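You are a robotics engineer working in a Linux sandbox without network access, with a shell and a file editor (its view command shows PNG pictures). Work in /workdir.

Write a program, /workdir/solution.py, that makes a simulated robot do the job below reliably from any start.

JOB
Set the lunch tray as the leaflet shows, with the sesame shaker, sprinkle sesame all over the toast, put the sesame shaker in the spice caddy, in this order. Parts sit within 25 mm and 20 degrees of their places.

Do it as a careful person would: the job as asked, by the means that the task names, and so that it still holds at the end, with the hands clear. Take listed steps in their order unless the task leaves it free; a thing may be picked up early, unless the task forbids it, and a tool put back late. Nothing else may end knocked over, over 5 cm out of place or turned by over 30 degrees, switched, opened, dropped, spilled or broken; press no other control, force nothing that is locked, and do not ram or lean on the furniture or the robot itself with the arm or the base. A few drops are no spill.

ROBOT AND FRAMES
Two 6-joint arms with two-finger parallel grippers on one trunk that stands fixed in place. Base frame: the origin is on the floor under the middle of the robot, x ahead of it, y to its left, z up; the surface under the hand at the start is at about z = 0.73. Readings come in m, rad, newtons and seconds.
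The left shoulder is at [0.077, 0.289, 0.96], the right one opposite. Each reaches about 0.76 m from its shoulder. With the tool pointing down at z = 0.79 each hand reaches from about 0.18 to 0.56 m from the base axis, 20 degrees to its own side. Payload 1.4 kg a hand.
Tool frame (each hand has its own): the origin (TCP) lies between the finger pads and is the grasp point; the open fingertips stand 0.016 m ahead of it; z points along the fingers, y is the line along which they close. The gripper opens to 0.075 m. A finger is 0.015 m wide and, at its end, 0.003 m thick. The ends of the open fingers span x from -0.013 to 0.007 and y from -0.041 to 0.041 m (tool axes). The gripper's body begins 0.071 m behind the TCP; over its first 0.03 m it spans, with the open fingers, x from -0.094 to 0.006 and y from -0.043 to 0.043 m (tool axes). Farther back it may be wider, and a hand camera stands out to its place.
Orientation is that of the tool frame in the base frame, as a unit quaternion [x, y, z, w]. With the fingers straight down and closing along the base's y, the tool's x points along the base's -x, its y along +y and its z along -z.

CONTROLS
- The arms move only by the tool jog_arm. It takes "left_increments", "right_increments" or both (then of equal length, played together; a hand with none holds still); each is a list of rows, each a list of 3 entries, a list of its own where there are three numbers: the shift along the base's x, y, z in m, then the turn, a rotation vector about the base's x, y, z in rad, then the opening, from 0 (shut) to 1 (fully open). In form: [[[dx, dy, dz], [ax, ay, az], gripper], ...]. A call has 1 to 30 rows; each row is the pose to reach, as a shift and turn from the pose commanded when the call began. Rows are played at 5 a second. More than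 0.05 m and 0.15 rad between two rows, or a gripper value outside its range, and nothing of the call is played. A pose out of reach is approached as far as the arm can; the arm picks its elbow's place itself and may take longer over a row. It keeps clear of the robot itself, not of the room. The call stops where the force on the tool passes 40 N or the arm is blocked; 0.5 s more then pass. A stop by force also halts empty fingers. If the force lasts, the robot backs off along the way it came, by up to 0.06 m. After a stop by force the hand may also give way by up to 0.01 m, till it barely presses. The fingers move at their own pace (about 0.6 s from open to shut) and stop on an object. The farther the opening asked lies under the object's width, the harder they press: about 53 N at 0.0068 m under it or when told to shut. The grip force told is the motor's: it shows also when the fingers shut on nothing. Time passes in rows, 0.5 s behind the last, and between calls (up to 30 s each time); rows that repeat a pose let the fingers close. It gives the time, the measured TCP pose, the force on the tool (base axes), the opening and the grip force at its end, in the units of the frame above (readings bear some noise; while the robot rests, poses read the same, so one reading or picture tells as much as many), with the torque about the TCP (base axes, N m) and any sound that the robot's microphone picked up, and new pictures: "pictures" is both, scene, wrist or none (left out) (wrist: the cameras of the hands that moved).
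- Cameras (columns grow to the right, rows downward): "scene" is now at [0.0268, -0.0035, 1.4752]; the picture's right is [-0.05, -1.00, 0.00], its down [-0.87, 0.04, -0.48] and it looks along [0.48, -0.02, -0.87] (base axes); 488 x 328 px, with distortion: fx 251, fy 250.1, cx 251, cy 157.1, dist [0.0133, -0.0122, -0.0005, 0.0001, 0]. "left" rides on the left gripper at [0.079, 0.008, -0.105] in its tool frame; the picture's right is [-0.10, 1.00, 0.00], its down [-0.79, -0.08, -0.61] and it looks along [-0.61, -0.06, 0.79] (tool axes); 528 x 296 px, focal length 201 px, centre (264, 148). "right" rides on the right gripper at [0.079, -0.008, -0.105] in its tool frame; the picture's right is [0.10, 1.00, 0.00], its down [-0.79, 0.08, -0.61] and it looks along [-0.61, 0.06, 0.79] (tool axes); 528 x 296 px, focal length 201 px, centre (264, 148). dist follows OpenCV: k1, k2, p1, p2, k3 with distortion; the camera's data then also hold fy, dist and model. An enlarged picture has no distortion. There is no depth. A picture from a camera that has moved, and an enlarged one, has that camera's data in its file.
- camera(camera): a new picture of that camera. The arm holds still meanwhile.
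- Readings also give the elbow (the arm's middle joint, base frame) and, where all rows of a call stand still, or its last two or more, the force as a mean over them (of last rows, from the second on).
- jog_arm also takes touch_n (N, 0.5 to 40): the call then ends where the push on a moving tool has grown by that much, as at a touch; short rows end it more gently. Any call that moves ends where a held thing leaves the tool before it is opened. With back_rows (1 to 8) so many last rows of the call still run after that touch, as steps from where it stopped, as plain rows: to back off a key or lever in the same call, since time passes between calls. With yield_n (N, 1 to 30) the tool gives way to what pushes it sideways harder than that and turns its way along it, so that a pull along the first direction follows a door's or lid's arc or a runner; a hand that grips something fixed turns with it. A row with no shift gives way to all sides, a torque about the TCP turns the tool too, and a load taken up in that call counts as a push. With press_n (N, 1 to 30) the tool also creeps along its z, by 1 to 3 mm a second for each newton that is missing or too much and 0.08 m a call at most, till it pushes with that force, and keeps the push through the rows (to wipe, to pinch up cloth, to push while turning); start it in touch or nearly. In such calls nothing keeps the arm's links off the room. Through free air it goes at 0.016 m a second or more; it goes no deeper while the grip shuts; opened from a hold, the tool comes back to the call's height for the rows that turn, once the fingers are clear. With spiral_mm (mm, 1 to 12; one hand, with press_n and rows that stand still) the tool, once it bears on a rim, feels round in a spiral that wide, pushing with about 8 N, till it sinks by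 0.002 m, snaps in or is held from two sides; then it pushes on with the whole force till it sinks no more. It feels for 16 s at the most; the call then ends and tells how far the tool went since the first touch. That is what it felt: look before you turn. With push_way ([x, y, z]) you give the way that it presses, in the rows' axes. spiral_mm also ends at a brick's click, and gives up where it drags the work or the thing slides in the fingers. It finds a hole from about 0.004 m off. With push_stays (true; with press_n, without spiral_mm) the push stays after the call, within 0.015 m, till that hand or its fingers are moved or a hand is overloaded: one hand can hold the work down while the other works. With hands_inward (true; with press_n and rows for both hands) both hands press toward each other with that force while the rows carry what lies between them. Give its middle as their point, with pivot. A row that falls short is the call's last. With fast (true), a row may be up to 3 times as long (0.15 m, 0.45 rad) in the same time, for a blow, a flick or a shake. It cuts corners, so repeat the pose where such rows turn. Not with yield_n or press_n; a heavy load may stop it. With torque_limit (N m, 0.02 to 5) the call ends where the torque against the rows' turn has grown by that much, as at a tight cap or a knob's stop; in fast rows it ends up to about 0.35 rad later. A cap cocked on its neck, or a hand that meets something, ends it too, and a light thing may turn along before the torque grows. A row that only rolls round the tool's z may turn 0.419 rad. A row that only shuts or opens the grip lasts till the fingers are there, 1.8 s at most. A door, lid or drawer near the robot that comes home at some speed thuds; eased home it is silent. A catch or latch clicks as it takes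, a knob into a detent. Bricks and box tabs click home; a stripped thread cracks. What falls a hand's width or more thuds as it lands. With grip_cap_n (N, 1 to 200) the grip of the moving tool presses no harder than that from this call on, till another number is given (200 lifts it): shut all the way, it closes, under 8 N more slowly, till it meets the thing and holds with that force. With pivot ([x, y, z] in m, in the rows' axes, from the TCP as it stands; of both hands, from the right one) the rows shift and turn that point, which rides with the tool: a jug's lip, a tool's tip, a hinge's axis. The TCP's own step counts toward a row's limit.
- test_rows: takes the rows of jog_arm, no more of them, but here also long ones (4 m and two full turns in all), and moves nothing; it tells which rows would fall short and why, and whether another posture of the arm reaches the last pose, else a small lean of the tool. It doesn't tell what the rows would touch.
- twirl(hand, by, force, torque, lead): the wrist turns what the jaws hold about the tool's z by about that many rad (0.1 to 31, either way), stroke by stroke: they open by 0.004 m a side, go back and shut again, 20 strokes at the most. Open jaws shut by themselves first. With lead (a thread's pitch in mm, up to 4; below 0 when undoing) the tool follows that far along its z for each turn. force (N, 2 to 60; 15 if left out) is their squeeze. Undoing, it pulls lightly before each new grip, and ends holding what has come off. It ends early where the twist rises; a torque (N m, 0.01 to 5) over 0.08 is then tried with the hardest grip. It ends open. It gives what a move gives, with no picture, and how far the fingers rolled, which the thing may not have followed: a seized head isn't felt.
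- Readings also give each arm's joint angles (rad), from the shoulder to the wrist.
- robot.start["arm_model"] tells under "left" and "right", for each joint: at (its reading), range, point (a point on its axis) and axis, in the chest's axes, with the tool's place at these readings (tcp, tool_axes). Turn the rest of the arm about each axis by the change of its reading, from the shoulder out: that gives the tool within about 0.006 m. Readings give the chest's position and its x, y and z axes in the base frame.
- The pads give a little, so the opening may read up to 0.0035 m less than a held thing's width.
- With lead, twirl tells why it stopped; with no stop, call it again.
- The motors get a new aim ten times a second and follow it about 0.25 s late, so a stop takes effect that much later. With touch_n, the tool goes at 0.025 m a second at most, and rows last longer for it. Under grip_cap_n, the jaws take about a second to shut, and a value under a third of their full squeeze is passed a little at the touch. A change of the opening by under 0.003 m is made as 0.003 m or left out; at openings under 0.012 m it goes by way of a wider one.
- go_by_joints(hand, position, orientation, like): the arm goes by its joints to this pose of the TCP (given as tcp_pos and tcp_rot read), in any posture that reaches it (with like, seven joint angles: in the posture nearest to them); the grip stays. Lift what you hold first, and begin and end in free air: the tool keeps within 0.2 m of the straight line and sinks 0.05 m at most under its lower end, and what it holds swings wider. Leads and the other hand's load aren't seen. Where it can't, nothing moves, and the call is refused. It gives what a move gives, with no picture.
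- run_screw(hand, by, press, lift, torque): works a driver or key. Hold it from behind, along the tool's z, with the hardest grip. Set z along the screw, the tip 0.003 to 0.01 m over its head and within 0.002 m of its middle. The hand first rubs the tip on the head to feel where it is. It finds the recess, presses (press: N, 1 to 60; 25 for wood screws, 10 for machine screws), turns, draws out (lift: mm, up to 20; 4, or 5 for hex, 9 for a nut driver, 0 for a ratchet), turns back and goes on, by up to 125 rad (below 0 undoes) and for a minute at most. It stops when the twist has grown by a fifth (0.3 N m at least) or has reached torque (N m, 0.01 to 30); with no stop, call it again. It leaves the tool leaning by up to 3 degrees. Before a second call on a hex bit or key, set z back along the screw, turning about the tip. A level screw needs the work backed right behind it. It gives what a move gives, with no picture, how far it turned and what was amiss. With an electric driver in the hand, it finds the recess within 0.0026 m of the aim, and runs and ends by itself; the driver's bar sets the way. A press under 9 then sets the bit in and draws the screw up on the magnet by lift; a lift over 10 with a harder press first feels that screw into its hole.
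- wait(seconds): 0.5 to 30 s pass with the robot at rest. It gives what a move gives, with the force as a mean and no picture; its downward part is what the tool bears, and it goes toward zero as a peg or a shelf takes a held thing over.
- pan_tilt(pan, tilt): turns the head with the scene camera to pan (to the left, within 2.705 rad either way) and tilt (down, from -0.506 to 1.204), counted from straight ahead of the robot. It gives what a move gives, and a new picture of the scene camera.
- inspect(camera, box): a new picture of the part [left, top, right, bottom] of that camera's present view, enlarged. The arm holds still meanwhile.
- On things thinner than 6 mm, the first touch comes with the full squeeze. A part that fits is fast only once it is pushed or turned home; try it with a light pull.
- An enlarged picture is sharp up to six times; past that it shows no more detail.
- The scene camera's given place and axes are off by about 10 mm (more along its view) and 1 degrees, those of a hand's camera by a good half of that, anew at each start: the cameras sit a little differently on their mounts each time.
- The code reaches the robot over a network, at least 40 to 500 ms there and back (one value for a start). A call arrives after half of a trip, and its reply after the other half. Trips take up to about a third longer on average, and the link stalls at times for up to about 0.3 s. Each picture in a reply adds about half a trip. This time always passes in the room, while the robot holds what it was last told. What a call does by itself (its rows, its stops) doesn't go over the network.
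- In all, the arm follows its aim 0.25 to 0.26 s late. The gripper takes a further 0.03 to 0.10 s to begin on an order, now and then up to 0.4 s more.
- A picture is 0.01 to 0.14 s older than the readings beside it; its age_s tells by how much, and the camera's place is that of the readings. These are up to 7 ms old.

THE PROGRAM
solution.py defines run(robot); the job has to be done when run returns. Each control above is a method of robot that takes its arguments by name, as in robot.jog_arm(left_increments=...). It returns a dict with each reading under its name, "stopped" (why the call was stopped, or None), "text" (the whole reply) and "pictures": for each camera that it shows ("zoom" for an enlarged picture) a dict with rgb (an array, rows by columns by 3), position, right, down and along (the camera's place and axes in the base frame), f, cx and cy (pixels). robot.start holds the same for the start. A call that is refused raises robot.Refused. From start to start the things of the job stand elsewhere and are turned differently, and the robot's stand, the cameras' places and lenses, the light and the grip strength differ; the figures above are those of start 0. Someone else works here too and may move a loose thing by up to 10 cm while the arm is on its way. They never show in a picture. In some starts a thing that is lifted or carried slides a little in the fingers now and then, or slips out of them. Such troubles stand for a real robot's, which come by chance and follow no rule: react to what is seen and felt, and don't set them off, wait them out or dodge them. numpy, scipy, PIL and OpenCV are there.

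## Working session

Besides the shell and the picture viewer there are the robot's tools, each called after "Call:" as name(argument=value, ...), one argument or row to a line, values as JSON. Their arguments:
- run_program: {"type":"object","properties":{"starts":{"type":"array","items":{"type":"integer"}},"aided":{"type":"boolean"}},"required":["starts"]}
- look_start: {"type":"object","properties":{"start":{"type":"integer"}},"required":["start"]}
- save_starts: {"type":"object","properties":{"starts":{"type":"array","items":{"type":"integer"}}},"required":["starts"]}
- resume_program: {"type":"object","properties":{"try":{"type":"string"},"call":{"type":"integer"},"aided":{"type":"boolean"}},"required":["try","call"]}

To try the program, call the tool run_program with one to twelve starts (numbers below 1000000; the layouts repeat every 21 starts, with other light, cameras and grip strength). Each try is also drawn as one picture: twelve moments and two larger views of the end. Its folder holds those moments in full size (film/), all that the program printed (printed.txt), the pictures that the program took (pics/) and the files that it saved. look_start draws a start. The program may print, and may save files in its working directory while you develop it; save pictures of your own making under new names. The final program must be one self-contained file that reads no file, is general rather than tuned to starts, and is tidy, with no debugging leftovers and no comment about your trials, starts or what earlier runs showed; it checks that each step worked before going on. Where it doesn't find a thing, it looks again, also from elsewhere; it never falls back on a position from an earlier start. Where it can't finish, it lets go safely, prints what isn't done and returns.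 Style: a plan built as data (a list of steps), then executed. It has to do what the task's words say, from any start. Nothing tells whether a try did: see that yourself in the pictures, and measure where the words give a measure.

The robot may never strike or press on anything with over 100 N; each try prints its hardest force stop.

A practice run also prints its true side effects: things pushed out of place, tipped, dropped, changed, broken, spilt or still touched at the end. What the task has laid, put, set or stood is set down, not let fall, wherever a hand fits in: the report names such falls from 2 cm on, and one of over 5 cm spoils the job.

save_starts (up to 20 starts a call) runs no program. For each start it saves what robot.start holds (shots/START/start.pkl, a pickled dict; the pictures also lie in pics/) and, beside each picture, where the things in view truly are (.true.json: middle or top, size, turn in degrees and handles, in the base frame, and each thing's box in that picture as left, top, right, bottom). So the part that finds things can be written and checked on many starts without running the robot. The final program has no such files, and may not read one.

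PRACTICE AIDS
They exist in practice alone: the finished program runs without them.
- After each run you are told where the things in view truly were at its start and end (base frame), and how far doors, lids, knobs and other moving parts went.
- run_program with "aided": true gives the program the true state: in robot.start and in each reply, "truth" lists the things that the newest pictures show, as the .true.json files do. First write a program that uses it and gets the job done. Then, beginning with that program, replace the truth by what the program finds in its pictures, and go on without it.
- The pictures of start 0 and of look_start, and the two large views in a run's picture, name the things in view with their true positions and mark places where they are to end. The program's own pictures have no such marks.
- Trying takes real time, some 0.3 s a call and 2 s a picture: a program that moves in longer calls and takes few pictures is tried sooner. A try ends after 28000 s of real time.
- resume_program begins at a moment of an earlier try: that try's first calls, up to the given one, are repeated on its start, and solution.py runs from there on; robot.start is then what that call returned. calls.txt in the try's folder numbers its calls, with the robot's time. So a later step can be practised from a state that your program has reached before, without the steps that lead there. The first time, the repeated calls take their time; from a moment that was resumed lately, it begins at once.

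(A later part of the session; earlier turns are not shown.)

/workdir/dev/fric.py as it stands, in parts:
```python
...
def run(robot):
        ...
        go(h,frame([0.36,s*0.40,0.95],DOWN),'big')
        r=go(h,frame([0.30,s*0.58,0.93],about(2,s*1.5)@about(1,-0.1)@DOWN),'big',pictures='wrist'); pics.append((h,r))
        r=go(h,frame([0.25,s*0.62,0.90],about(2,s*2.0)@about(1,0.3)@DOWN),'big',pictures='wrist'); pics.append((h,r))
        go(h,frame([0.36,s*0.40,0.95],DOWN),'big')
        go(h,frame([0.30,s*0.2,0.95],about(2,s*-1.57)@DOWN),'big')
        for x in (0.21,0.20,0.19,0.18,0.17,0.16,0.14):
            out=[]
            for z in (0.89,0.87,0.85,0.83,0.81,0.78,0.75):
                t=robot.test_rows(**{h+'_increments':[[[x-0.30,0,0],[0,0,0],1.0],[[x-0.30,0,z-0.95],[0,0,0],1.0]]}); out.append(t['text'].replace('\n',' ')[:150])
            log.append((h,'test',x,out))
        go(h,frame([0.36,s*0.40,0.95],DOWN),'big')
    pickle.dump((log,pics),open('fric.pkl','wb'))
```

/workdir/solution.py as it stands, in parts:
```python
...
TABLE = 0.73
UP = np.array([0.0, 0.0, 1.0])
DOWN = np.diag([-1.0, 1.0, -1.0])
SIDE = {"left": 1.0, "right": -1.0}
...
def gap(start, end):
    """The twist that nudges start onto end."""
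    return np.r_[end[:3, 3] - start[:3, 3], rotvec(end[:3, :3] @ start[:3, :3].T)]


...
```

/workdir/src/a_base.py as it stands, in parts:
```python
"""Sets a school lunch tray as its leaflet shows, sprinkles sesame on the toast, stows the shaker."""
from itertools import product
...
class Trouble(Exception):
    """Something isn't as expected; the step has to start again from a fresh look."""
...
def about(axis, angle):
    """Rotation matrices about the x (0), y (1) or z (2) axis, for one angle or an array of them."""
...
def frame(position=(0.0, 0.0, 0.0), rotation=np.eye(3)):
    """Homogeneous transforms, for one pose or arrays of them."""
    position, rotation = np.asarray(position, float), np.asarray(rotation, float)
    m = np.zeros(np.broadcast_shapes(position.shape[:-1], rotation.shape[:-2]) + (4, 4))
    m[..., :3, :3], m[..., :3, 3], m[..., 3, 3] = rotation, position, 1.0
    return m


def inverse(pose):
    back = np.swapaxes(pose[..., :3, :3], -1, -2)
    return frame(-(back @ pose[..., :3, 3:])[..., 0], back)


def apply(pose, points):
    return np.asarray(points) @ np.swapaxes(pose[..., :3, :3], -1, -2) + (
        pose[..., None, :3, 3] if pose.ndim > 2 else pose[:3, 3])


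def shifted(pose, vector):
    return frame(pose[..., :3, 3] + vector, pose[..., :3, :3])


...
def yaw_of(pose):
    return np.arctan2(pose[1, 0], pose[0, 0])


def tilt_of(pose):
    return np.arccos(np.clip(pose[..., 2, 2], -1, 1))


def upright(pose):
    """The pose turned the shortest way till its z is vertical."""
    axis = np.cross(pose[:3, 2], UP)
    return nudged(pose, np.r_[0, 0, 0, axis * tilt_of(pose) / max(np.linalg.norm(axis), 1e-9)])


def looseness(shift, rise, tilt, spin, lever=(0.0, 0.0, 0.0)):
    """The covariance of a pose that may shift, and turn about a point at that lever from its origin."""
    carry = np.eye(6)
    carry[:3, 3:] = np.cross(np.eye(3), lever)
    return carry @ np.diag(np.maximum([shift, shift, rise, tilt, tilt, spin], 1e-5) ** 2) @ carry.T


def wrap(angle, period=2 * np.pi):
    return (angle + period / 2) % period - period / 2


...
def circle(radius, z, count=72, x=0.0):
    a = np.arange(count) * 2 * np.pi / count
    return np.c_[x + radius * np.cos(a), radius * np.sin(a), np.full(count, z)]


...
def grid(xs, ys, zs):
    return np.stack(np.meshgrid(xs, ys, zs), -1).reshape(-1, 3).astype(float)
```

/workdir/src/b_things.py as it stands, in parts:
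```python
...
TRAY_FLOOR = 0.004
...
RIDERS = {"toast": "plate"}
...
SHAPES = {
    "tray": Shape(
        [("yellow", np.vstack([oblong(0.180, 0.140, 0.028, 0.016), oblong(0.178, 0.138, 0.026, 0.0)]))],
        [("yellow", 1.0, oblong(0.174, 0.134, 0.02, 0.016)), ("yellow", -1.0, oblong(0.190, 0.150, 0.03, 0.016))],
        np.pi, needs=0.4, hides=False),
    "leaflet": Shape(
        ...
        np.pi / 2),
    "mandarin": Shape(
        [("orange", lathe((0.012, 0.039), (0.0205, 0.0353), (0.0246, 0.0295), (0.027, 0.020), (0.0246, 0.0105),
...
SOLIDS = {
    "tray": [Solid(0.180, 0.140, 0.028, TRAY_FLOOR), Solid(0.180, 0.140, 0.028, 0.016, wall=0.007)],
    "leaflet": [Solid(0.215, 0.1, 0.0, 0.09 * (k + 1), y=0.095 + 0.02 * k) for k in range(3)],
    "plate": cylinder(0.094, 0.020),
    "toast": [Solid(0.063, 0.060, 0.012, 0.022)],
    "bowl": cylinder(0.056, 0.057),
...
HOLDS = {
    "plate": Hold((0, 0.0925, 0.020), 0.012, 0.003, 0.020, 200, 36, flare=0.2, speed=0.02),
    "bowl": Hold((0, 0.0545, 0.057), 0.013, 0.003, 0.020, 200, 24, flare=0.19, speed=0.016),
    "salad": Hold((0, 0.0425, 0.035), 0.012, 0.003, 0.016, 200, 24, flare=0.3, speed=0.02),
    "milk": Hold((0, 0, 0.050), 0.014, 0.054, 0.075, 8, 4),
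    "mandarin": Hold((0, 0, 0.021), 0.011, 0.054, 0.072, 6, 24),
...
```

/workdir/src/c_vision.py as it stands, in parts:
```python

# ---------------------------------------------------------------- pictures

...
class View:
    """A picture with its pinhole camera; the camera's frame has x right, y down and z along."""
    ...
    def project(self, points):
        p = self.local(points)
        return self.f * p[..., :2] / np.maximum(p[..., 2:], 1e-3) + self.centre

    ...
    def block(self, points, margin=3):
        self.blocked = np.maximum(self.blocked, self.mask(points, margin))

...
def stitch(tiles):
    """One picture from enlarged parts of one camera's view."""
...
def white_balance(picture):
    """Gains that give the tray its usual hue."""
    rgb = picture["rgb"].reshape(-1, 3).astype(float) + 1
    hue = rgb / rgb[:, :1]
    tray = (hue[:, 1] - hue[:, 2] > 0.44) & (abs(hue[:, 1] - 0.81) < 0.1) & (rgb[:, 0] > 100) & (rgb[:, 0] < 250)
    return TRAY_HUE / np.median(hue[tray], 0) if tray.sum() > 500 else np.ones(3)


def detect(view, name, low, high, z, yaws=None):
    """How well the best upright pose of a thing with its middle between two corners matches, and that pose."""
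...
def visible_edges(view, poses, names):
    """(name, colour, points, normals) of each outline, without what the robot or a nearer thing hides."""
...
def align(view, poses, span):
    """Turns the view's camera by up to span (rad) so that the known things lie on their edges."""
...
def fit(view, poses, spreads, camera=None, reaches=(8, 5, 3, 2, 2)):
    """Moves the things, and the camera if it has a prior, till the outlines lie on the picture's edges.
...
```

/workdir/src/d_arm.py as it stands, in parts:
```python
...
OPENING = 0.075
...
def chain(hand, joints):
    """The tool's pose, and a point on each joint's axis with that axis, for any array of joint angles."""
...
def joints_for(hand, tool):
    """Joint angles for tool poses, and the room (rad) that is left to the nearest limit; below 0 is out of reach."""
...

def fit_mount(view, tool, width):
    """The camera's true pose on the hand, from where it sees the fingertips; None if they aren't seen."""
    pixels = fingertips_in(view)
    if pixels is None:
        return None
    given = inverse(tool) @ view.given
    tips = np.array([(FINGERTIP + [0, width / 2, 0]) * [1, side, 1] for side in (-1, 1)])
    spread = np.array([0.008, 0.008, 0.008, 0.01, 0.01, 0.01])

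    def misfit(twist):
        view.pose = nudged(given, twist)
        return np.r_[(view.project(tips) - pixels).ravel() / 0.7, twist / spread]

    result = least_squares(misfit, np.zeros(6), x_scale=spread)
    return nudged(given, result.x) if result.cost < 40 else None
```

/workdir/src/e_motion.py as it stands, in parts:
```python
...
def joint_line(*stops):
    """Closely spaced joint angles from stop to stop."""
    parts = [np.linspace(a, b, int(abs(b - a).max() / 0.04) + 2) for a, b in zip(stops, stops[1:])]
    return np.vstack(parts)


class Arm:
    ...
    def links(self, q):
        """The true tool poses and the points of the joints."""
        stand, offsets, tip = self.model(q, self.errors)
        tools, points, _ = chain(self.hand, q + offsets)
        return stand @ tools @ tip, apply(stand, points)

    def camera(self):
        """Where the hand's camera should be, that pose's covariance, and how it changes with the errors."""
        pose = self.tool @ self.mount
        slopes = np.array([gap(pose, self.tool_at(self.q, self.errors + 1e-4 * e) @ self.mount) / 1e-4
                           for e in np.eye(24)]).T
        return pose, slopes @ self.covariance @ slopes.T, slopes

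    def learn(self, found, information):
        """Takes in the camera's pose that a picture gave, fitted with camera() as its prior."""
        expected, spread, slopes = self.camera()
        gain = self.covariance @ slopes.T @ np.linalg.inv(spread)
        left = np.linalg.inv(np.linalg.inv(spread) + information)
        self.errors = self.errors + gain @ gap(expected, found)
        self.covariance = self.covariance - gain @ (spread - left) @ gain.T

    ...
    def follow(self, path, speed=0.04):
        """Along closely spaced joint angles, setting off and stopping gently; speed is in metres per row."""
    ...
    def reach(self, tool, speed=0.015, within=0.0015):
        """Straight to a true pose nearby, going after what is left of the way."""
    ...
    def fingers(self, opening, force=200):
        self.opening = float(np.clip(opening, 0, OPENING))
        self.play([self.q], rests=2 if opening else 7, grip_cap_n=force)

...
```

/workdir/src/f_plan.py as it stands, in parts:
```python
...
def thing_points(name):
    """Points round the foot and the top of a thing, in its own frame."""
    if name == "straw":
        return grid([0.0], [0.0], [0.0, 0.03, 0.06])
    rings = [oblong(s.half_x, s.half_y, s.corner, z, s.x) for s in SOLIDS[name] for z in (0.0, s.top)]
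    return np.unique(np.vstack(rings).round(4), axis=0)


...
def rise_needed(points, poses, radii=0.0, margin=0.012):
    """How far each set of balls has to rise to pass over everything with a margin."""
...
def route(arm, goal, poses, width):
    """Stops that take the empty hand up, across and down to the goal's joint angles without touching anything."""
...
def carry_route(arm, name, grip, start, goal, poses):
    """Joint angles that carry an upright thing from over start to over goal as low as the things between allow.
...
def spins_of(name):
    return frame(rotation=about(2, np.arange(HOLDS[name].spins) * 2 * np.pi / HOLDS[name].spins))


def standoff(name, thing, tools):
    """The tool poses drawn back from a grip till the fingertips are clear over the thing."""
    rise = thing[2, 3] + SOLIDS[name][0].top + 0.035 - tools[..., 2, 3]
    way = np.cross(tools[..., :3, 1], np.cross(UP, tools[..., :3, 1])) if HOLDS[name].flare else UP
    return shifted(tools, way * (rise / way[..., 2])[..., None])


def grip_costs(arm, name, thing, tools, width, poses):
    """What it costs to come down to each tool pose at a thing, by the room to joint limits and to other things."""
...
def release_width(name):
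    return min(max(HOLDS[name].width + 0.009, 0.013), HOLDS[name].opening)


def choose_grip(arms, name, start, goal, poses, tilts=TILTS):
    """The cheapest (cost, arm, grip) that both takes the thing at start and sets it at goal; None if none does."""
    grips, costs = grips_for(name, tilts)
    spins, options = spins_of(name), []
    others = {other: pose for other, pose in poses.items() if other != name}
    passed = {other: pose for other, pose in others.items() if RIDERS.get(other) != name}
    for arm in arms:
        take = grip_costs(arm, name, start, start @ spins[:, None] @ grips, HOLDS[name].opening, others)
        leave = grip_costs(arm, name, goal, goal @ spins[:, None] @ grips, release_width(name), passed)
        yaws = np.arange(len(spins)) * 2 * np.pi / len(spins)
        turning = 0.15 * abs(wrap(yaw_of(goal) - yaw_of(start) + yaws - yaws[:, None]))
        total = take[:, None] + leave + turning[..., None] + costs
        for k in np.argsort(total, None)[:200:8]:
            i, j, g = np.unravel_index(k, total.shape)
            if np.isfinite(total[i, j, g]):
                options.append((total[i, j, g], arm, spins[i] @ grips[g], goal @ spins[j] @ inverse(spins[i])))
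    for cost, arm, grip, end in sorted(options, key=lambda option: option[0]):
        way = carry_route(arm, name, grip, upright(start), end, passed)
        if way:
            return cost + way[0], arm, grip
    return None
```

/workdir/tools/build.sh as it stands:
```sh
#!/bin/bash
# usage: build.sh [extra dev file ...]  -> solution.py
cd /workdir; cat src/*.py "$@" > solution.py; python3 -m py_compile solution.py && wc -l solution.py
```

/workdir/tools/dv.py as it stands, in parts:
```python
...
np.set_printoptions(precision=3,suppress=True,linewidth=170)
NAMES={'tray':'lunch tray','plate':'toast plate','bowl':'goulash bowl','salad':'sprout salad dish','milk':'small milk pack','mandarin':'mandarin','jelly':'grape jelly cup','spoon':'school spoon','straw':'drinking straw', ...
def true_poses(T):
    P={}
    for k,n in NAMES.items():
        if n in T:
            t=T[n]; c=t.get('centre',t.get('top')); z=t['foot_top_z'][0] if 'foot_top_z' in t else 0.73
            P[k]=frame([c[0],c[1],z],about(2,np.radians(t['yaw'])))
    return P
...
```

```bash
cd /workdir && cat > src/g_world.py <<'EOF'

# ---------------------------------------------------------------- knowing where things are

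HEAD = (-0.08, 1.0)
TABLE_LOW, TABLE_HIGH = np.array([0.15, -0.74]), np.array([0.88, 0.62])
SEARCH_ORDER = ("tray", "leaflet", "plate", "toast", "bowl", "milk", "jelly", "mandarin", "salad", "spoon", "straw",
                "caddy", "shaker")
STANDS = {"spoon": ("rest", 0.012), "straw": ("holder", 0.005)}
ROBOT_CORNERS = grid([-0.2, 0.165], [-0.445, 0.445], [0.5, 0.86])


class World:
    """The poses of the things, kept up to date from the scene camera and the hands' cameras."""

    def __init__(self, robot):
        self.robot = robot
        self.arms = [Arm(robot, hand) for hand in SIDE]
        self.poses = {"robot": frame([0, 0, TABLE])}
        self.missing, self.taken = set(SEARCH_ORDER), set()
        self.eye = self.gains = self.boxes = None

    def floor_under(self, point):
        """The height of what a thing with its middle there stands on."""
        for name in ("caddy", "tray"):
            floor = SOLIDS[name][0]
            if name in self.poses and np.all(abs(apply(inverse(self.poses[name]), point)[:2]) < floor[:2]):
                return TABLE + floor.top
        return TABLE

    def shaped(self):
        return {name: pose for name, pose in self.poses.items() if name in SHAPES and name not in ("leaflet", "toast")}

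    def put(self, name, pose):
        """Records a thing's pose, and that of what rides on it or holds it."""
        for rider, carrier in RIDERS.items():
            if carrier == name and rider in self.poses and name in self.poses:
                self.poses[rider] = pose @ inverse(self.poses[name]) @ self.poses[rider]
        if name in STANDS and name not in self.taken:
            self.poses[STANDS[name][0]] = pose
        self.poses[name] = pose

    def scene_view(self):
        """The table in one sharp picture, with the robot blocked out."""
        if self.boxes is None:
            whole = View(self.robot.pan_tilt(pan=HEAD[0], tilt=HEAD[1])["pictures"]["scene"])
            width, height = (whole.size * 0.35).astype(int)
            top = int(np.clip(whole.project([0.93, 0, TABLE])[1], 0, whole.size[1] - 2 * height))
            self.boxes = [[int(u), v, int(u + width), int(v + height)] for v in (top, int(top + height - 4))
                          for u in np.linspace(0, whole.size[0] - width, 3)]
        picture = stitch([self.robot.inspect(camera="scene", box=box)["pictures"]["zoom"] for box in self.boxes])
        if self.gains is None:
            self.gains = white_balance(picture)
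        view = View(picture, self.gains, self.eye)
        view.blocked = cv2.dilate((picture["rgb"].max(2) == 0).astype(np.float32), np.ones((5, 5)))
        view.block(ROBOT_CORNERS, 8)
        cube = grid([-0.05, 0.05], [-0.05, 0.05], [-0.05, 0.05])
        for arm in self.arms:
            tool, joints = arm.links(arm.q)
            stations = np.vstack([joints[1:5], tool[:3, 3]])
            for a, b in zip(stations, stations[1:]):
                view.block(np.vstack([a + cube, b + cube]))
        return view

    def find(self, view, name):
        """A thing's pose in a view, sought where it was and then on the whole table; None if it isn't there."""
        regions = [(TABLE_LOW, TABLE_HIGH)]
        if name == "toast":
            regions = [self.poses["plate"][:2, 3] + [[-0.015], [0.015]]] if "plate" in self.poses else []
        elif name in self.poses:
            regions.insert(0, self.poses[name][:2, 3] + [[-0.14], [0.14]])
        lift = STANDS[name][1] if name in STANDS and name not in self.taken else 0.0
        yaws = np.arange(-2.2, -0.9, 0.025) if name == "leaflet" else None
        for low, high in regions:
            score, pose = detect(view, name, low, high, TABLE + lift, yaws)
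            if score > SHAPES[name].needs:
                if name not in ("tray", "caddy", "leaflet"):
                    pose[2, 3] = self.floor_under(pose[:3, 3]) + lift
                if name == "tray":
                    facing = yaw_of(self.poses[name]) if name in self.poses else np.radians(-125)
                    pose[:3, :3] = about(2, facing + wrap(yaw_of(pose) - facing, np.pi))
                return pose
        return None

    def scan(self, view, names, camera=None):
        """Finds the named things in a view and fits them to their outlines."""
        blocked, found = view.blocked, []
        for name in SEARCH_ORDER:
            pose = self.find(view, name) if name in names else None
            if pose is not None:
                self.put(name, pose)
                found.append(name)
            if (pose is not None or name not in names and name in self.poses) and name not in ("tray", "plate"):
                body = "plate" if name == "toast" else name
                view.block(apply(self.poses[body], SHAPES[body].points), 0)
        view.blocked = blocked
        spreads = {name: looseness(0.008, 0, 0, 0.1 * bool(SHAPES[name].period)) for name in found if name in self.shaped()}
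        if spreads:
            poses, _, _ = fit(view, self.shaped(), spreads, camera)
            for name in spreads:
                self.put(name, poses[name])
        self.missing = (self.missing | set(names)) - set(found)

    def survey(self):
        """Parks the arms and finds everything anew."""
        for arm in self.arms:
            self.park(arm)
        view = self.scene_view()
        if self.eye is None:
            self.scan(view, SEARCH_ORDER, (view.given, looseness(0.001, 0.015, 0.02, 0.001)))
            self.eye = view.pose
        self.scan(view, [name for name in SEARCH_ORDER if name != "straw" or name not in self.taken])

    def park(self, arm):
        goal = joints_for(arm.hand, frame([0.10, 0.62 * SIDE[arm.hand], 0.94], about(2, 1.45 * SIDE[arm.hand]) @ DOWN))[0]
        if abs(goal - arm.q).max() > 0.15:
            arm.follow(joint_line(*route(arm, goal, self.poses, arm.width)))

    def hand_view(self, arm, box=None):
        view = arm.view(box)
        view.block(ROBOT_CORNERS, 4)
        return view

    def look(self, arm, target=None):
        """Fits the hand's camera and the things that it sees to each other; tells how well each was seen."""
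        view = self.hand_view(arm)
        expected, spread, _ = arm.camera()
        if arm.held:
            self.put(arm.held, arm.tool @ inverse(arm.grip))
        poses = self.shaped()
        spreads = {name: looseness(0.005 if name in (target, "caddy") else 0.002, 0.0005, 0.003,
                                   0.03 * bool(SHAPES[name].period))
                   for name in poses if name != arm.held and name not in self.missing}
        spreads["tray"] = looseness(0.001, 0.0005, 0.002, 0.005)
        doubt = np.sqrt(np.trace(spread[3:, 3:]))
        if doubt > 0.02:
            align(view, {name: poses[name] for name in spreads}, min(2.5 * doubt, 0.16))
        poses, seen, information = fit(view, poses, spreads, (expected, spread))
        arm.learn(view.pose, information)
        for name in spreads:
            if seen[name][0] > 0.5:
                self.put(name, poses[name])
        if arm.held:
            seen[arm.held] = self.feel(arm, view)
        return seen

    def feel(self, arm, view):
        """Fits the held thing's pose in the hand."""
        name, pose = arm.held, arm.tool @ inverse(arm.grip)
        lever = pose[:3, :3] @ HOLDS[name].point
        spread = looseness(0.003, 0.002, 0.08, 0.05 * bool(SHAPES[name].period or HOLDS[name].flare), lever)
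        poses, seen, _ = fit(view, {name: pose}, {name: spread}, reaches=(12, 8, 5, 3, 2, 2))
        if seen[name][0] > 0.4:
            arm.grip = inverse(poses[name]) @ arm.tool
        self.put(name, arm.tool @ inverse(arm.grip))
        return seen[name]

    def calibrate(self, arm):
        """Finds the camera's place on the hand from the fingertips, then the arm's errors from views of the tray."""
        side, middle = SIDE[arm.hand], self.poses["tray"][:3, 3]
        spot = np.array([np.clip(middle[0] - 0.03, 0.29, 0.42), middle[1] + 0.05 * side, 0.90])
        arm.opening, mount = OPENING, None
        for roll, tilt in ((0.0, 0.0), (-0.9, -0.25), (0.6, -0.3)):
            goal = arm.joints(frame(spot, about(2, side * roll) @ about(1, tilt) @ DOWN))[0]
            arm.follow(joint_line(*route(arm, goal, self.poses, OPENING)))
            if mount is None:
                reply = self.robot.inspect(camera=arm.hand, box=[158, 60, 370, 179])
                arm.gains = white_balance(reply["pictures"]["zoom"])
                mount = fit_mount(View(reply["pictures"]["zoom"], arm.gains), chain(arm.hand, arm.q)[0], arm.width)
                arm.mount = arm.mount if mount is None else mount
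            self.look(arm)
        arm.calibrated = True

EOF
cat > src/h_job.py <<'EOF'

# ---------------------------------------------------------------- handling things

def take(world, arm, name, grip):
    """Comes down on a thing, looking on the way, and grips it."""
    hold = HOLDS[name]

    def over():
        return standoff(name, world.poses[name], world.poses[name] @ grip)

    stops = route(arm, arm.joints(over())[0], world.poses, hold.opening)
    arm.opening = hold.opening
    arm.follow(joint_line(*stops[:-1]))
    world.look(arm, name)
    arm.reach(over(), 0.03, 0.003)
    world.look(arm, name)
    arm.reach(over(), within=0.002)
    arm.reach(world.poses[name] @ grip)
    arm.fingers(0.0, hold.force)
    arm.held, arm.grip = name, inverse(world.poses[name]) @ arm.tool
    world.taken.add(name)


def carry(world, arm, anchor, place):
    """Lifts the held thing and brings it over a place in the anchor's frame; returns that place, turned to suit."""
    name, hold = arm.held, HOLDS[arm.held]
    start = upright(world.poses[name])
    others = {other: pose for other, pose in world.poses.items() if name not in (other, RIDERS.get(other))}
    rise = max(rise_needed(apply(start, thing_points(name))[None], others)[0], 0.012)
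    arm.reach(shifted(start, rise * UP) @ arm.grip, 0.008, 0.004)
    world.look(arm)
    places = place @ spins_of(name)
    goals = world.poses[anchor] @ places
    start = upright(world.poses[name])
    costs = grip_costs(arm, name, goals[0], goals @ arm.grip, release_width(name), others)
    costs += [0.15 * abs(wrap(yaw_of(goal) - yaw_of(start))) for goal in goals]
    for k in np.argsort(costs)[:np.isfinite(costs).sum()]:
        way = carry_route(arm, name, arm.grip, shifted(start, -0.012 * UP), goals[k], others)
        if way:
            arm.follow(joint_line(arm.q, way[1][0]), 0.01)
            arm.follow(way[1], hold.speed)
            world.look(arm)
            return places[k]
    raise Trouble(f"no way to carry the {name}")


def set_down(world, arm, anchor, place):
    name = arm.held
    goal = world.poses[anchor] @ place
    height = world.poses[name][2, 3] - goal[2, 3]
    arm.reach(shifted(goal, height * UP) @ arm.grip, 0.008)
    world.look(arm)
    goal = world.poses[anchor] @ place
    arm.reach(shifted(goal, 0.004 * UP) @ arm.grip, 0.008)
    arm.follow(joint_line(arm.q, arm.joints(shifted(goal, -0.0015 * UP) @ arm.grip)[0]), 0.004)
    let_go(world, arm, goal)


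def let_go(world, arm, pose):
    name = arm.held
    arm.fingers(max(arm.width + 0.011, 0.013))
    world.put(name, pose)
    arm.held = arm.grip = None
    arm.follow(joint_line(arm.q, arm.joints(standoff(name, pose, arm.tool))[0]), 0.012)
    world.look(arm, name)


def move(world, name, anchor, place):
    choice = choose_grip(world.arms, name, world.poses[name], world.poses[anchor] @ place, world.poses)
    if choice is None:
        raise Trouble(f"no grip for the {name}")
    _, arm, grip = choice
    if not arm.calibrated:
        world.calibrate(arm)
        return move(world, name, anchor, place)
    take(world, arm, name, grip)
    set_down(world, arm, anchor, carry(world, arm, anchor, place))

EOF
cat > dev/log.py <<'EOF'

# ---- dev logging (not part of the final program)
import pickle,sys,traceback
NAMES={'tray':'lunch tray','plate':'toast plate','bowl':'goulash bowl','salad':'sprout salad dish','milk':'small milk pack','mandarin':'mandarin','jelly':'grape jelly cup','spoon':'school spoon','straw':'drinking straw','shaker':'sesame shaker','caddy':'caddy','toast':'honey toast'}
np.set_printoptions(precision=1,suppress=True,linewidth=200)
LOG=open('log.txt','w'); STATE={'n':0,'truth':{},'pic':0,'clock':0}
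def log(*a): print('[%d]'%STATE['n'],*a,file=LOG,flush=True)
class Spy:
    def __init__(s,robot):
        s.r=robot; s.start=robot.start; s.Refused=robot.Refused
        for t in robot.start.get('truth',[]): STATE['truth'][t['name']]=t
    def __getattr__(s,k):
        f=getattr(s.r,k)
        def g(**kw):
            r=f(**kw); STATE['n']+=1; STATE['reply']=r
            for t in r.get('truth',None) or []: STATE['truth'][t['name']]=t
            extra=[l for l in r.get('text','').split('\n') if not l.startswith(('left_','right_','clock','chest','head','left joints','right joints'))]
            if k not in('inspect','camera','pan_tilt','test_rows') and (extra or r.get('stopped')): log('  !',k,r.get('stopped'),' | '.join(extra)[:300])
            return r
        return g
def truth_of(n):
    t=STATE['truth'].get(NAMES.get(n))
    return '' if not t else 'TRUE %s z0 %s tilt %s yaw %s'%(t.get('centre',t.get('top')),t.get('foot_top_z',[0])[0],t.get('tilt'),t.get('yaw'))
def overlay(view,poses,tag):
    im=np.clip(view.rgb,0,255).astype(np.uint8); im[view.blocked>0]=im[view.blocked>0]//4*3
    for name,col,pts,nrm in visible_edges(view,poses,list(poses)):
        for u in view.project(pts): cv2.circle(im,tuple(np.round(u*16).astype(int)),12,(0,255,255),-1,cv2.LINE_AA,4)
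    cv2.putText(im,'%d %s'%(STATE['n'],tag),(4,14),0,0.45,(255,0,255),1,cv2.LINE_AA)
    cv2.imwrite('v%03d.jpg'%STATE['n'],im[...,::-1],[1,88])
def wrap_after(owner,name,after):
    f=getattr(owner,name) if not isinstance(owner,dict) else owner[name]
    def g(*a,**k):
        out=f(*a,**k); after(out,*a,**k); return out
    if isinstance(owner,dict): owner[name]=g
    else: setattr(owner,name,g)
def _hv(out,w,arm,box=None): STATE['view']=out; STATE['before']=arm.tool
wrap_after(World,'hand_view',_hv)
def _look(seen,w,arm,target=None):
    d=gap(STATE['before'],arm.tool)*1000; n=arm.held or target
    s=''
    if n: s='%s pos %s tilt %.1f %s'%(n,w.poses[n][:3,3]*1000,np.degrees(tilt_of(w.poses[n])),truth_of(n))
    log('look',arm.hand[0],'d',d.round().astype(int),' '.join('%s %.2f/%d'%(k[:3],*v) for k,v in seen.items() if v[1]),'|',s)
    overlay(STATE['view'],w.shaped(),str(n))
wrap_after(World,'look',_look)
def _scan(out,w,view,names,camera=None):
    log('scan missing',w.missing,' '.join('%s%.2f'%(k[:3],v) for k,v in STATE.get('sc',{}).items())); overlay(view,{k:v for k,v in w.poses.items() if k in SHAPES},'scan')
wrap_after(World,'scan',_scan)
def _det(out,view,name,*a,**k): STATE.setdefault('sc',{})[name]=out[0]
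wrap_after(globals(),'detect',_det)
def _reach(out,arm,tool,*a,**k): log('  reach err',gap(arm.tool,tool)*1000,'F',arm.force)
wrap_after(Arm,'reach',_reach)
def _fing(out,arm,opening,force=200): log('  fingers',opening,'width %.4f'%arm.width,'grip',STATE['reply'][arm.hand+'_grip_force'],'F',arm.force)
wrap_after(Arm,'fingers',_fing)
def _mount(out,view,tool,width): log('mount',None if out is None else gap(inverse(tool)@view.given,out)*1000)
wrap_after(globals(),'fit_mount',_mount)
def _cg(out,arms,name,*a,**k): log('choose',name,out and (round(out[0],2),out[1].hand,'tilt %.0f'%(180-np.degrees(tilt_of(out[2])))))
wrap_after(globals(),'choose_grip',_cg)
EOF
cat > dev/t_move.py <<'EOF'

PL={'plate':(-72,-31),'bowl':(106,-30),'salad':(25,83),'milk':(136,90),'mandarin':(-135,98),'jelly':(-62,100),'spoon':(86,-112.5)}
def run(robot):
    w=World(Spy(robot))
    try:
        for n,xy in PL.items():
            w.survey()
            move(w,n,'tray',frame([xy[0]/1000,xy[1]/1000,TRAY_FLOOR]))
        w.survey()
    except Exception: print(traceback.format_exc()[-700:])
EOF
tools/build.sh dev/log.py dev/t_move.py
```

```text
1276 solution.py
```

Call:
run_program(
  starts=[0],
  aided=true,
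)

```text
start 0: the program ran to its end; ended at 30 s after 13 calls; force stops 0; side effects: none; picture: runs/010_start0/film.png
truly, at the start (base frame, m): lunch tray middle [0.417, -0.001, 0.738], turned -80.0 degrees; toast plate middle [0.366, 0.338, 0.74], turned -78.0 degrees; goulash bowl middle [0.3, -0.295, 0.758], turned -89.0 degrees; sprout salad dish middle [0.428, -0.292, 0.747], turned -99.0 degrees; small milk pack middle [0.253, -0.449, 0.766], turned -90.0 degrees; mandarin middle [0.439, -0.428, 0.75], turned 102.0 degrees; grape jelly cup middle [0.451, -0.569, 0.747], turned -43.0 degrees; school spoon middle [0.532, -0.384, 0.746], turned -102.0 degrees; drinking straw middle [0.583, -0.26, 0.797], turned -108.0 degrees; sesame shaker middle [0.607, 0.265, 0.773], turned 20.0 degrees; honey toast middle [0.367, 0.338, 0.743]; caddy top [0.589, 0.389, 0.735], turned -86.0 degrees; spoon rest middle [0.533, -0.377, 0.736], turned -102.0 degrees
truly, at the end (base frame, m): lunch tray middle [0.417, -0.001, 0.738], turned -80.0 degrees; toast plate middle [0.366, 0.338, 0.74], turned -78.0 degrees; goulash bowl middle [0.3, -0.295, 0.758], turned -89.0 degrees; sprout salad dish middle [0.428, -0.292, 0.747], turned -99.0 degrees; small milk pack middle [0.253, -0.449, 0.766], turned -90.0 degrees; mandarin middle [0.439, -0.428, 0.75], turned 102.0 degrees; grape jelly cup middle [0.451, -0.569, 0.747], turned -43.0 degrees; school spoon middle [0.532, -0.384, 0.746], turned -102.0 degrees; drinking straw middle [0.583, -0.26, 0.797], turned -108.0 degrees; honey toast middle [0.367, 0.338, 0.743]; caddy top [0.589, 0.389, 0.735], turned -86.0 degrees; straw holder middle [0.583, -0.26, 0.747], turned -108.0 degrees; school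 lunch leaflet middle [0.763, -0.006, 0.863], turned -87.0 degrees
librate
    self.look(arm)
    ~~~~~~~~~^^^^^
  File "solution.py", line 1242, in g
    out=f(*a,**k); after(out,*a,**k); return out
  File "solution.py", line 1084, in look
    view = self.hand_view(arm)
  File "solution.py", line 1242, in g
    out=f(*a,**k); after(out,*a,**k); return out
  File "solution.py", line 1078, in hand_view
    view = arm.view(box)
  File "solution.py", line 748, in view
    reply = self.read(self.robot.inspect(camera=self.hand, box=box) if box else self.robot.camera(camera=self.hand))
  File "solution.py", line 651, in read
    q = np.delete(reply[self.hand + "_joint angles"], 2)
                  ~~~~~^^^^^^^^^^^^^^^^^^^^^^^^^^^^^
KeyError: 'left_joint angles'
```

```bash
cd /workdir && sed -i 's/reply = self.read(self.robot.inspect(camera=self.hand, box=box) if box else self.robot.camera(camera=self.hand))/reply = self.robot.inspect(camera=self.hand, box=box) if box else self.robot.camera(camera=self.hand)/' src/e_motion.py && tools/build.sh dev/log.py dev/t_move.py
```

```text
1276 solution.py
```

Call:
run_program(
  starts=[0],
  aided=true,
)

```text
start 0: the program ran to its end; ended at 466 s after 224 calls; force stops 0; side effects: ln spoon is still touched; picture: runs/011_start0/film.png
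truly, at the start (base frame, m): lunch tray middle [0.417, -0.001, 0.738], turned -80.0 degrees; toast plate middle [0.366, 0.338, 0.74], turned -78.0 degrees; goulash bowl middle [0.3, -0.295, 0.758], turned -89.0 degrees; sprout salad dish middle [0.428, -0.292, 0.747], turned -99.0 degrees; small milk pack middle [0.253, -0.449, 0.766], turned -90.0 degrees; mandarin middle [0.439, -0.428, 0.75], turned 102.0 degrees; grape jelly cup middle [0.451, -0.569, 0.747], turned -43.0 degrees; school spoon middle [0.532, -0.384, 0.746], turned -102.0 degrees; drinking straw middle [0.583, -0.26, 0.797], turned -108.0 degrees; sesame shaker middle [0.607, 0.265, 0.773], turned 20.0 degrees; honey toast middle [0.367, 0.338, 0.743]; caddy top [0.589, 0.389, 0.735], turned -86.0 degrees; spoon rest middle [0.533, -0.377, 0.736], turned -102.0 degrees
truly, at the end (base frame, m): lunch tray middle [0.471, -0.192, 0.738], turned -73.0 degrees; toast plate middle [0.371, 0.063, 0.74], turned -49.0 degrees; goulash bowl middle [0.474, -0.299, 0.762], turned -110.0 degrees; sprout salad dish middle [0.554, -0.189, 0.751], turned -104.0 degrees; small milk pack middle [0.596, -0.297, 0.77], turned 17.0 degrees; mandarin middle [0.525, -0.034, 0.754], turned 67.0 degrees; grape jelly cup middle [0.548, -0.103, 0.751], turned -40.0 degrees; school spoon middle [0.55, -0.416, 0.781], turned -119.0 degrees; sesame shaker middle [0.607, 0.265, 0.773], turned 20.0 degrees; honey toast middle [0.375, 0.062, 0.743]; caddy top [0.589, 0.389, 0.735], turned -86.0 degrees; spoon rest middle [0.547, -0.4, 0.736], turned -100.0 degrees; straw holder middle [0.622, -0.355, 0.747], turned -73.0 degrees
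Traceback (most recent call last):
  File "solution.py", line 1274, in run
    move(w,n,'tray',frame([xy[0]/1000,xy[1]/1000,TRAY_FLOOR]))
    ~~~~^^^^^^^^^^^^^^^^^^^^^^^^^^^^^^^^^^^^^^^^^^^^^^^^^^^^^^
  File "solution.py", line 1208, in move
    set_down(world, arm, anchor, carry(world, arm, anchor, place))
                                 ~~~~~^^^^^^^^^^^^^^^^^^^^^^^^^^^
  File "solution.py", line 1175, in carry
    raise Trouble(f"no way to carry the {name}")
<run_path>.Trouble: no way to carry the spoon
```

```bash
cd /workdir && cut -c1-260 runs/011_start0/log.txt | head -70
```

```text
[9] scan missing set() tra0.90 lea0.99 pla0.97 toa0.83 bow0.73 mil0.84 jel0.89 man0.88 sal0.96 spo1.00 str0.85 cad0.88 sha0.60
[9] scan missing set() tra0.97 lea0.99 pla0.98 toa0.79 bow0.77 mil0.85 jel0.88 man0.87 sal0.95 spo1.00 str0.85 cad0.87 sha0.59
[9] choose plate (np.float64(0.36), 'left', 'tilt 11')
[12] mount [-9.8  4.9  4.8 -1.5 -1.3 -0.2]
[13] look l d [-28 -13   2 -39 -36  68] tra 1.00/45 pla 1.00/45 bow 0.33/6 sal 0.94/34 spo 0.94/34 cad 0.91/32 | 
[15] look l d [ 2  0  0 10 -7  2] tra 0.86/42 bow 0.68/22 mil 0.00/8 sal 1.00/5 spo 0.96/26 str 0.71/17 | 
[17] look l d [-1 -1 -1 -4  1 -2] tra 0.96/52 pla 1.00/37 sha 1.00/16 | 
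[17] choose plate (np.float64(0.43), 'left', 'tilt 11')
[19] look l d [ 0  0  0 -1 -1  0] tra 1.00/7 pla 0.97/38 cad 0.59/58 | plate pos [341.1 333.5 730.1] tilt 0.1 TRUE [0.366, 0.338, 0.74] z0 0.73 tilt 0 yaw -78.0
[21]   reach err [  1.5  -0.4   0.5  -2.8 -10.7   8.9] F [-1.6 -0.7  0.9]
[22] look l d [  1   1   2   0 -12   1] pla 1.00/19 cad 0.71/42 | plate pos [341.9 332.  730.1] tilt 0.1 TRUE [0.366, 0.338, 0.74] z0 0.73 tilt 0 yaw -78.0
[23]   reach err [ 0.9  0.   0.6  2.9 -1.8 -9. ] F [-4.2 -0.1  1.2]
[25]   reach err [ 0.9  0.3  0.3  0.1 -6.9  7.7] F [-3.8 -0.5  1. ]
[26]   fingers 0.0 width 0.0031 grip 52.8 F [ 1.7 -0.8  2.2]
[27]   reach err [-3.1 -0.7  2.  -0.5  6.9  5.3] F [ 1.3 -0.4 -2.7]
[28] look l d [ 0  0  0 -1 -1  0] cad 0.76/38 pla 1.00/13 | plate pos [341.7 335.2 741.8] tilt 3.5 TRUE [0.363, 0.342, 0.745] z0 0.729 tilt 3 yaw -81.0
[31] look l d [-1  0  0 -1  1 -6] tra 0.06/31 bow 0.03/33 jel 0.00/9 sal 0.00/19 pla 0.96/23 | plate pos [347.3  70.2 748.1] tilt 4.4 TRUE [0.37, 0.075, 0.755] z0 0.734 tilt 5 yaw -51.0
[33]   reach err [-1.1 -0.3 -0.1 -3.7  8.  -0.1] F [ 0.5  1.7 -2.9]
[34] look l d [ 0  0  0 -1  0 -1] tra 0.03/32 bow 0.00/36 mil 0.00/5 jel 0.00/17 man 0.20/5 sal 0.00/26 pla 0.96/25 | plate pos [350.8  59.2 746.8] tilt 1.1 TRUE [0.372, 0.063, 0.753] z0 0.74 tilt 2 yaw -49.0
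[36]   reach err [-0.5  0.7  0.3  8.5 -2.3 -0.2] F [-4.7  3.9 -0.6]
[38]   fingers 0.0137 width 0.0137 grip 0.2 F [ 3.9  0.  -0.8]
[40] look l d [-1  0  0  3  2 -2] tra 0.07/30 pla 1.00/25 bow 0.03/38 mil 0.00/14 jel 0.00/25 man 0.38/8 sal 0.00/25 spo 0.20/5 | plate pos [347.1  60.  733.8] tilt 0.0 TRUE [0.371, 0.063, 0.74] z0 0.73 tilt 0 yaw -49.0
[48] scan missing set() tra0.95 lea0.99 pla0.99 toa0.81 bow0.76 mil0.85 jel0.88 man0.90 sal0.81 spo0.93 str0.84 cad0.88 sha0.60
[48] choose bowl (np.float64(0.22), 'right', 'tilt 11')
[50] mount [-11.    6.    8.8  -0.9  -1.1  -1. ]
[51] look r d [-27 -10   4 -22  32 -13] tra 0.93/44 pla 1.00/41 bow 0.80/5 jel 0.60/15 man 1.00/26 sal 0.76/33 spo 1.00/7 | 
[53] look r d [ 0 -3 -2  2  2 -2] tra 0.98/49 pla 0.83/29 spo 0.69/13 str 0.97/33 | 
[55] look r d [-1  1  0 -2 -1  0] tra 0.91/45 jel 0.66/38 man 1.00/21 sal 0.69/26 spo 0.62/16 str 0.95/21 | 
[55] choose bowl (np.float64(0.22), 'right', 'tilt 11')
[57] look r d [ 1  1 -1  7  2  1] tra 0.95/39 pla 1.00/16 bow 1.00/60 mil 0.94/68 man 1.00/10 sal 0.40/5 spo 1.00/7 | bowl pos [ 272.1 -312.9  730. ] tilt 0.0 TRUE [0.299, -0.306, 0.758] z0 0.73 tilt 0 yaw -103.0
[58]   reach err [-1.  -0.3 -0.3  1.8 10.1  2.5] F [0.5 0.3 1.9]
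[59] look r d [ 0  0  0  1  0 -1] tra 0.97/31 bow 0.97/39 mil 0.96/55 man 1.00/14 spo 0.60/5 | bowl pos [ 272.3 -313.1  729.8] tilt 0.0 TRUE [0.299, -0.306, 0.758] z0 0.73 tilt 0 yaw -103.0
[61]   reach err [ 0.3 -0.2  0.3  2.9 -4.4 -8.8] F [-1.6  1.3  0.5]
[62]   reach err [-1.  -0.5  0.5 -4.6  4.3  6.5] F [ 0.2 -0.5  0.5]
[63]   fingers 0.0 width 0.0027 grip 53.3 F [ 0.5 -0.6  2.5]
[64]   reach err [ 1.2 -0.5  0.1  2.1 -6.9 -2. ] F [ 0.  -0.5 -3.7]
[65] look r d [ 0  0  0  0 -1  1] tra 1.00/28 mil 0.98/58 bow 0.92/38 | bowl pos [ 274.8 -314.8  757.8] tilt 2.0 TRUE [0.302, -0.308, 0.786] z0 0.755 tilt 2 yaw -109.0
[68] look r d [-1  1 -1  0  3  0] tra 0.95/38 jel 0.62/55 man 0.89/38 sal 0.61/18 bow 0.82/38 | bowl pos [ 441.  -308.   757.3] tilt 1.1 TRUE [0.468, -0.301, 0.785] z0 0.756 tilt 1 yaw -109.0
[71]   reach err [-0.6  0.7 -1.  -0.4 -0.9  3.3] F [ 3.1  0.4 -3.4]
[72] look r d [0 0 0 0 1 0] tra 0.94/33 jel 0.61/56 man 0.90/39 sal 0.70/20 bow 0.79/38 | bowl pos [ 446.4 -310.4  758.7] tilt 0.6 TRUE [0.474, -0.301, 0.786] z0 0.757 tilt 0 yaw -110.0
[73]   reach err [ -1.1  -0.1  -0.    1.2   9.5 -12.7] F [ 0.2  0.1 -1.4]
[75]   fingers 0.0137 width 0.0137 grip 0.0 F [1.5 0.4 0.9]
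[77] look r d [0 1 0 1 0 1] tra 0.91/47 bow 0.83/36 jel 0.67/54 man 0.92/37 sal 0.83/24 spo 1.00/4 | bowl pos [ 447.9 -307.6  734.2] tilt 0.1 TRUE [0.474, -0.3, 0.762] z0 0.734 tilt 0 yaw -110.0
[84] scan missing set() tra0.91 lea0.99 pla0.99 toa0.81 bow0.70 mil0.85 jel0.87 man0.91 sal0.78 spo0.94 str0.85 cad0.88 sha0.59
[84] choose salad (np.float64(0.61), 'right', 'tilt 21')
[87] look r d [ 0  0  0  0 -2 -1] tra 0.76/37 bow 0.42/31 man 1.00/17 sal 0.86/37 spo 0.96/23 str 0.59/27 cad 0.00/4 sha 0.00/9 | salad pos [ 465.3 -420.   729.9] tilt 0.0 TRUE [0.492, -0.413, 0.747] z0 0.73 tilt 0 yaw -107.0
[88]   reach err [ 1.3  0.8 -0.4 -0.6 -4.9  2.1] F [-1.1 -0.4  0.8]
[89] look r d [ 0  1  1 -1 -3  0] tra 0.50/34 bow 0.50/8 man 1.00/35 sal 0.78/27 spo 0.93/30 str 0.41/46 | salad pos [ 465.4 -421.   729.8] tilt 0.0 TRUE [0.492, -0.413, 0.747] z0 0.73 tilt 0 yaw -107.0
[90]   reach err [ 0.  -0.5  0.6  0.7 -2.   2.3] F [-2.9  0.7  0.4]
[93]   reach err [-1.4 -0.7  0.2  1.5  6.  -0.1] F [-0.4 -0.2  0.4]
[94]   fingers 0.0 width 0.0035 grip 53.3 F [-1.3  1.   3.1]
[96]   reach err [-1.5  1.9 -1.5  1.   4.   3. ] F [ 1.5 -0.4 -1.5]
[97] look r d [ 0  0  0 -2  2  3] tra 0.89/27 bow 0.06/16 man 0.97/32 spo 0.88/24 str 0.44/36 sal 0.77/31 | salad pos [ 467.8 -423.9  782.7] tilt 1.0 TRUE [0.494, -0.414, 0.8] z0 0.782 tilt 1 yaw -105.0
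[100] look r d [ 0  0  0 -2  1 -1] tra 1.00/12 pla 0.71/17 sal 0.33/30 | salad pos [ 527.9 -198.7  797.7] tilt 0.2 TRUE [0.553, -0.191, 0.815] z0 0.797 tilt 1 yaw -105.0
[101]   reach err [-0.3 -0.2  0.7  2.3 -1.5 -0.3] F [2.2 0.5 0. ]
[102] look r d [ 0  0  0  1 -1  0] tra 0.80/10 pla 0.71/17 sal 0.33/30 | salad pos [ 530.4 -196.4  797.2] tilt 0.2 TRUE [0.555, -0.189, 0.815] z0 0.796 tilt 1 yaw -104.0
[103]   reach err [-0.7 -0.3 -0.5  2.5  3.1 -5.3] F [-1.5  0.1  0.2]
[105]   fingers 0.014499999999999999 width 0.0148 grip 0.0 F [-1.3  0.2  1.3]
[107] look r d [ 0  0  0 -3 -1 -2] tra 0.92/13 pla 1.00/6 bow 1.00/6 sal 0.68/63 | salad pos [ 528.9 -196.5  733.9] tilt 0.1 TRUE [0.554, -0.189, 0.751] z0 0.734 tilt 0 yaw -104.0
[115] scan missing set() tra0.87 lea0.99 pla0.99 toa0.81 bow0.75 mil0.86 jel0.88 man0.92 sal0.95 spo1.00 str0.85 cad0.88 sha0.59
[115] choose milk (np.float64(0.97), 'right', 'tilt 24')
[117] look r d [ 0  0  0 -1 -1 -3] tra 0.81/36 pla 1.00/13 mil 0.90/51 man 0.86/22 | milk pos [ 225.6 -455.8  730. ] tilt 0.0 TRUE [0.253, -0.449, 0.766] z0 0.73 tilt 0 yaw -90.0
[118]   reach err [-1.3  1.   0.8 -0.9  9.8  1.4] F [-0.1  0.9  1.4]
[119] look r d [0 0 0 0 0 2] tra 0.84/32 mil 1.00/73 man 0.57/7 | milk pos [ 225.1 -457.3  730. ] tilt 0.0 TRUE [0.253, -0.449, 0.766] z0 0.73 tilt 0 yaw -90.0
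[120]   reach err [ 1.4 -1.1 -0.1 -4.1 -9.4 -5.7] F [-2.3  1.   0.6]
[121]   reach err [-0.6  0.5  0.5  5.9  1.7  1.2] F [ 0.6 -0.7  1.3]
[122]   fingers 0.0 width 0.0526 grip 9.9 F [1.8 0.1 0.9]
[123]   reach err [-1.3  0.8  1.4  4.6 11.2  4.6] F [-0.4 -0.2 -4.3]
[124] look r d [ 0  0  0 -1  0  2] tra 1.00/24 mil 1.00/47 | milk pos [ 227.7 -459.9  740.3] tilt 1.0 TRUE [0.255, -0.451, 0.776] z0 0.739 tilt 1 yaw -90.0
[128] look r d [-1 -1  0 -1  3 -1] tra 1.00/26 bow 0.75/12 man 0.69/32 sal 0.70/20 spo 1.00/44 str 0.26/23 mil 0.98/47 | milk pos [ 565.5 -302.1  791.9] tilt 1.3 TRUE [0.592, -0.296, 0.828] z0 0.791 tilt 1 yaw 17.0
```

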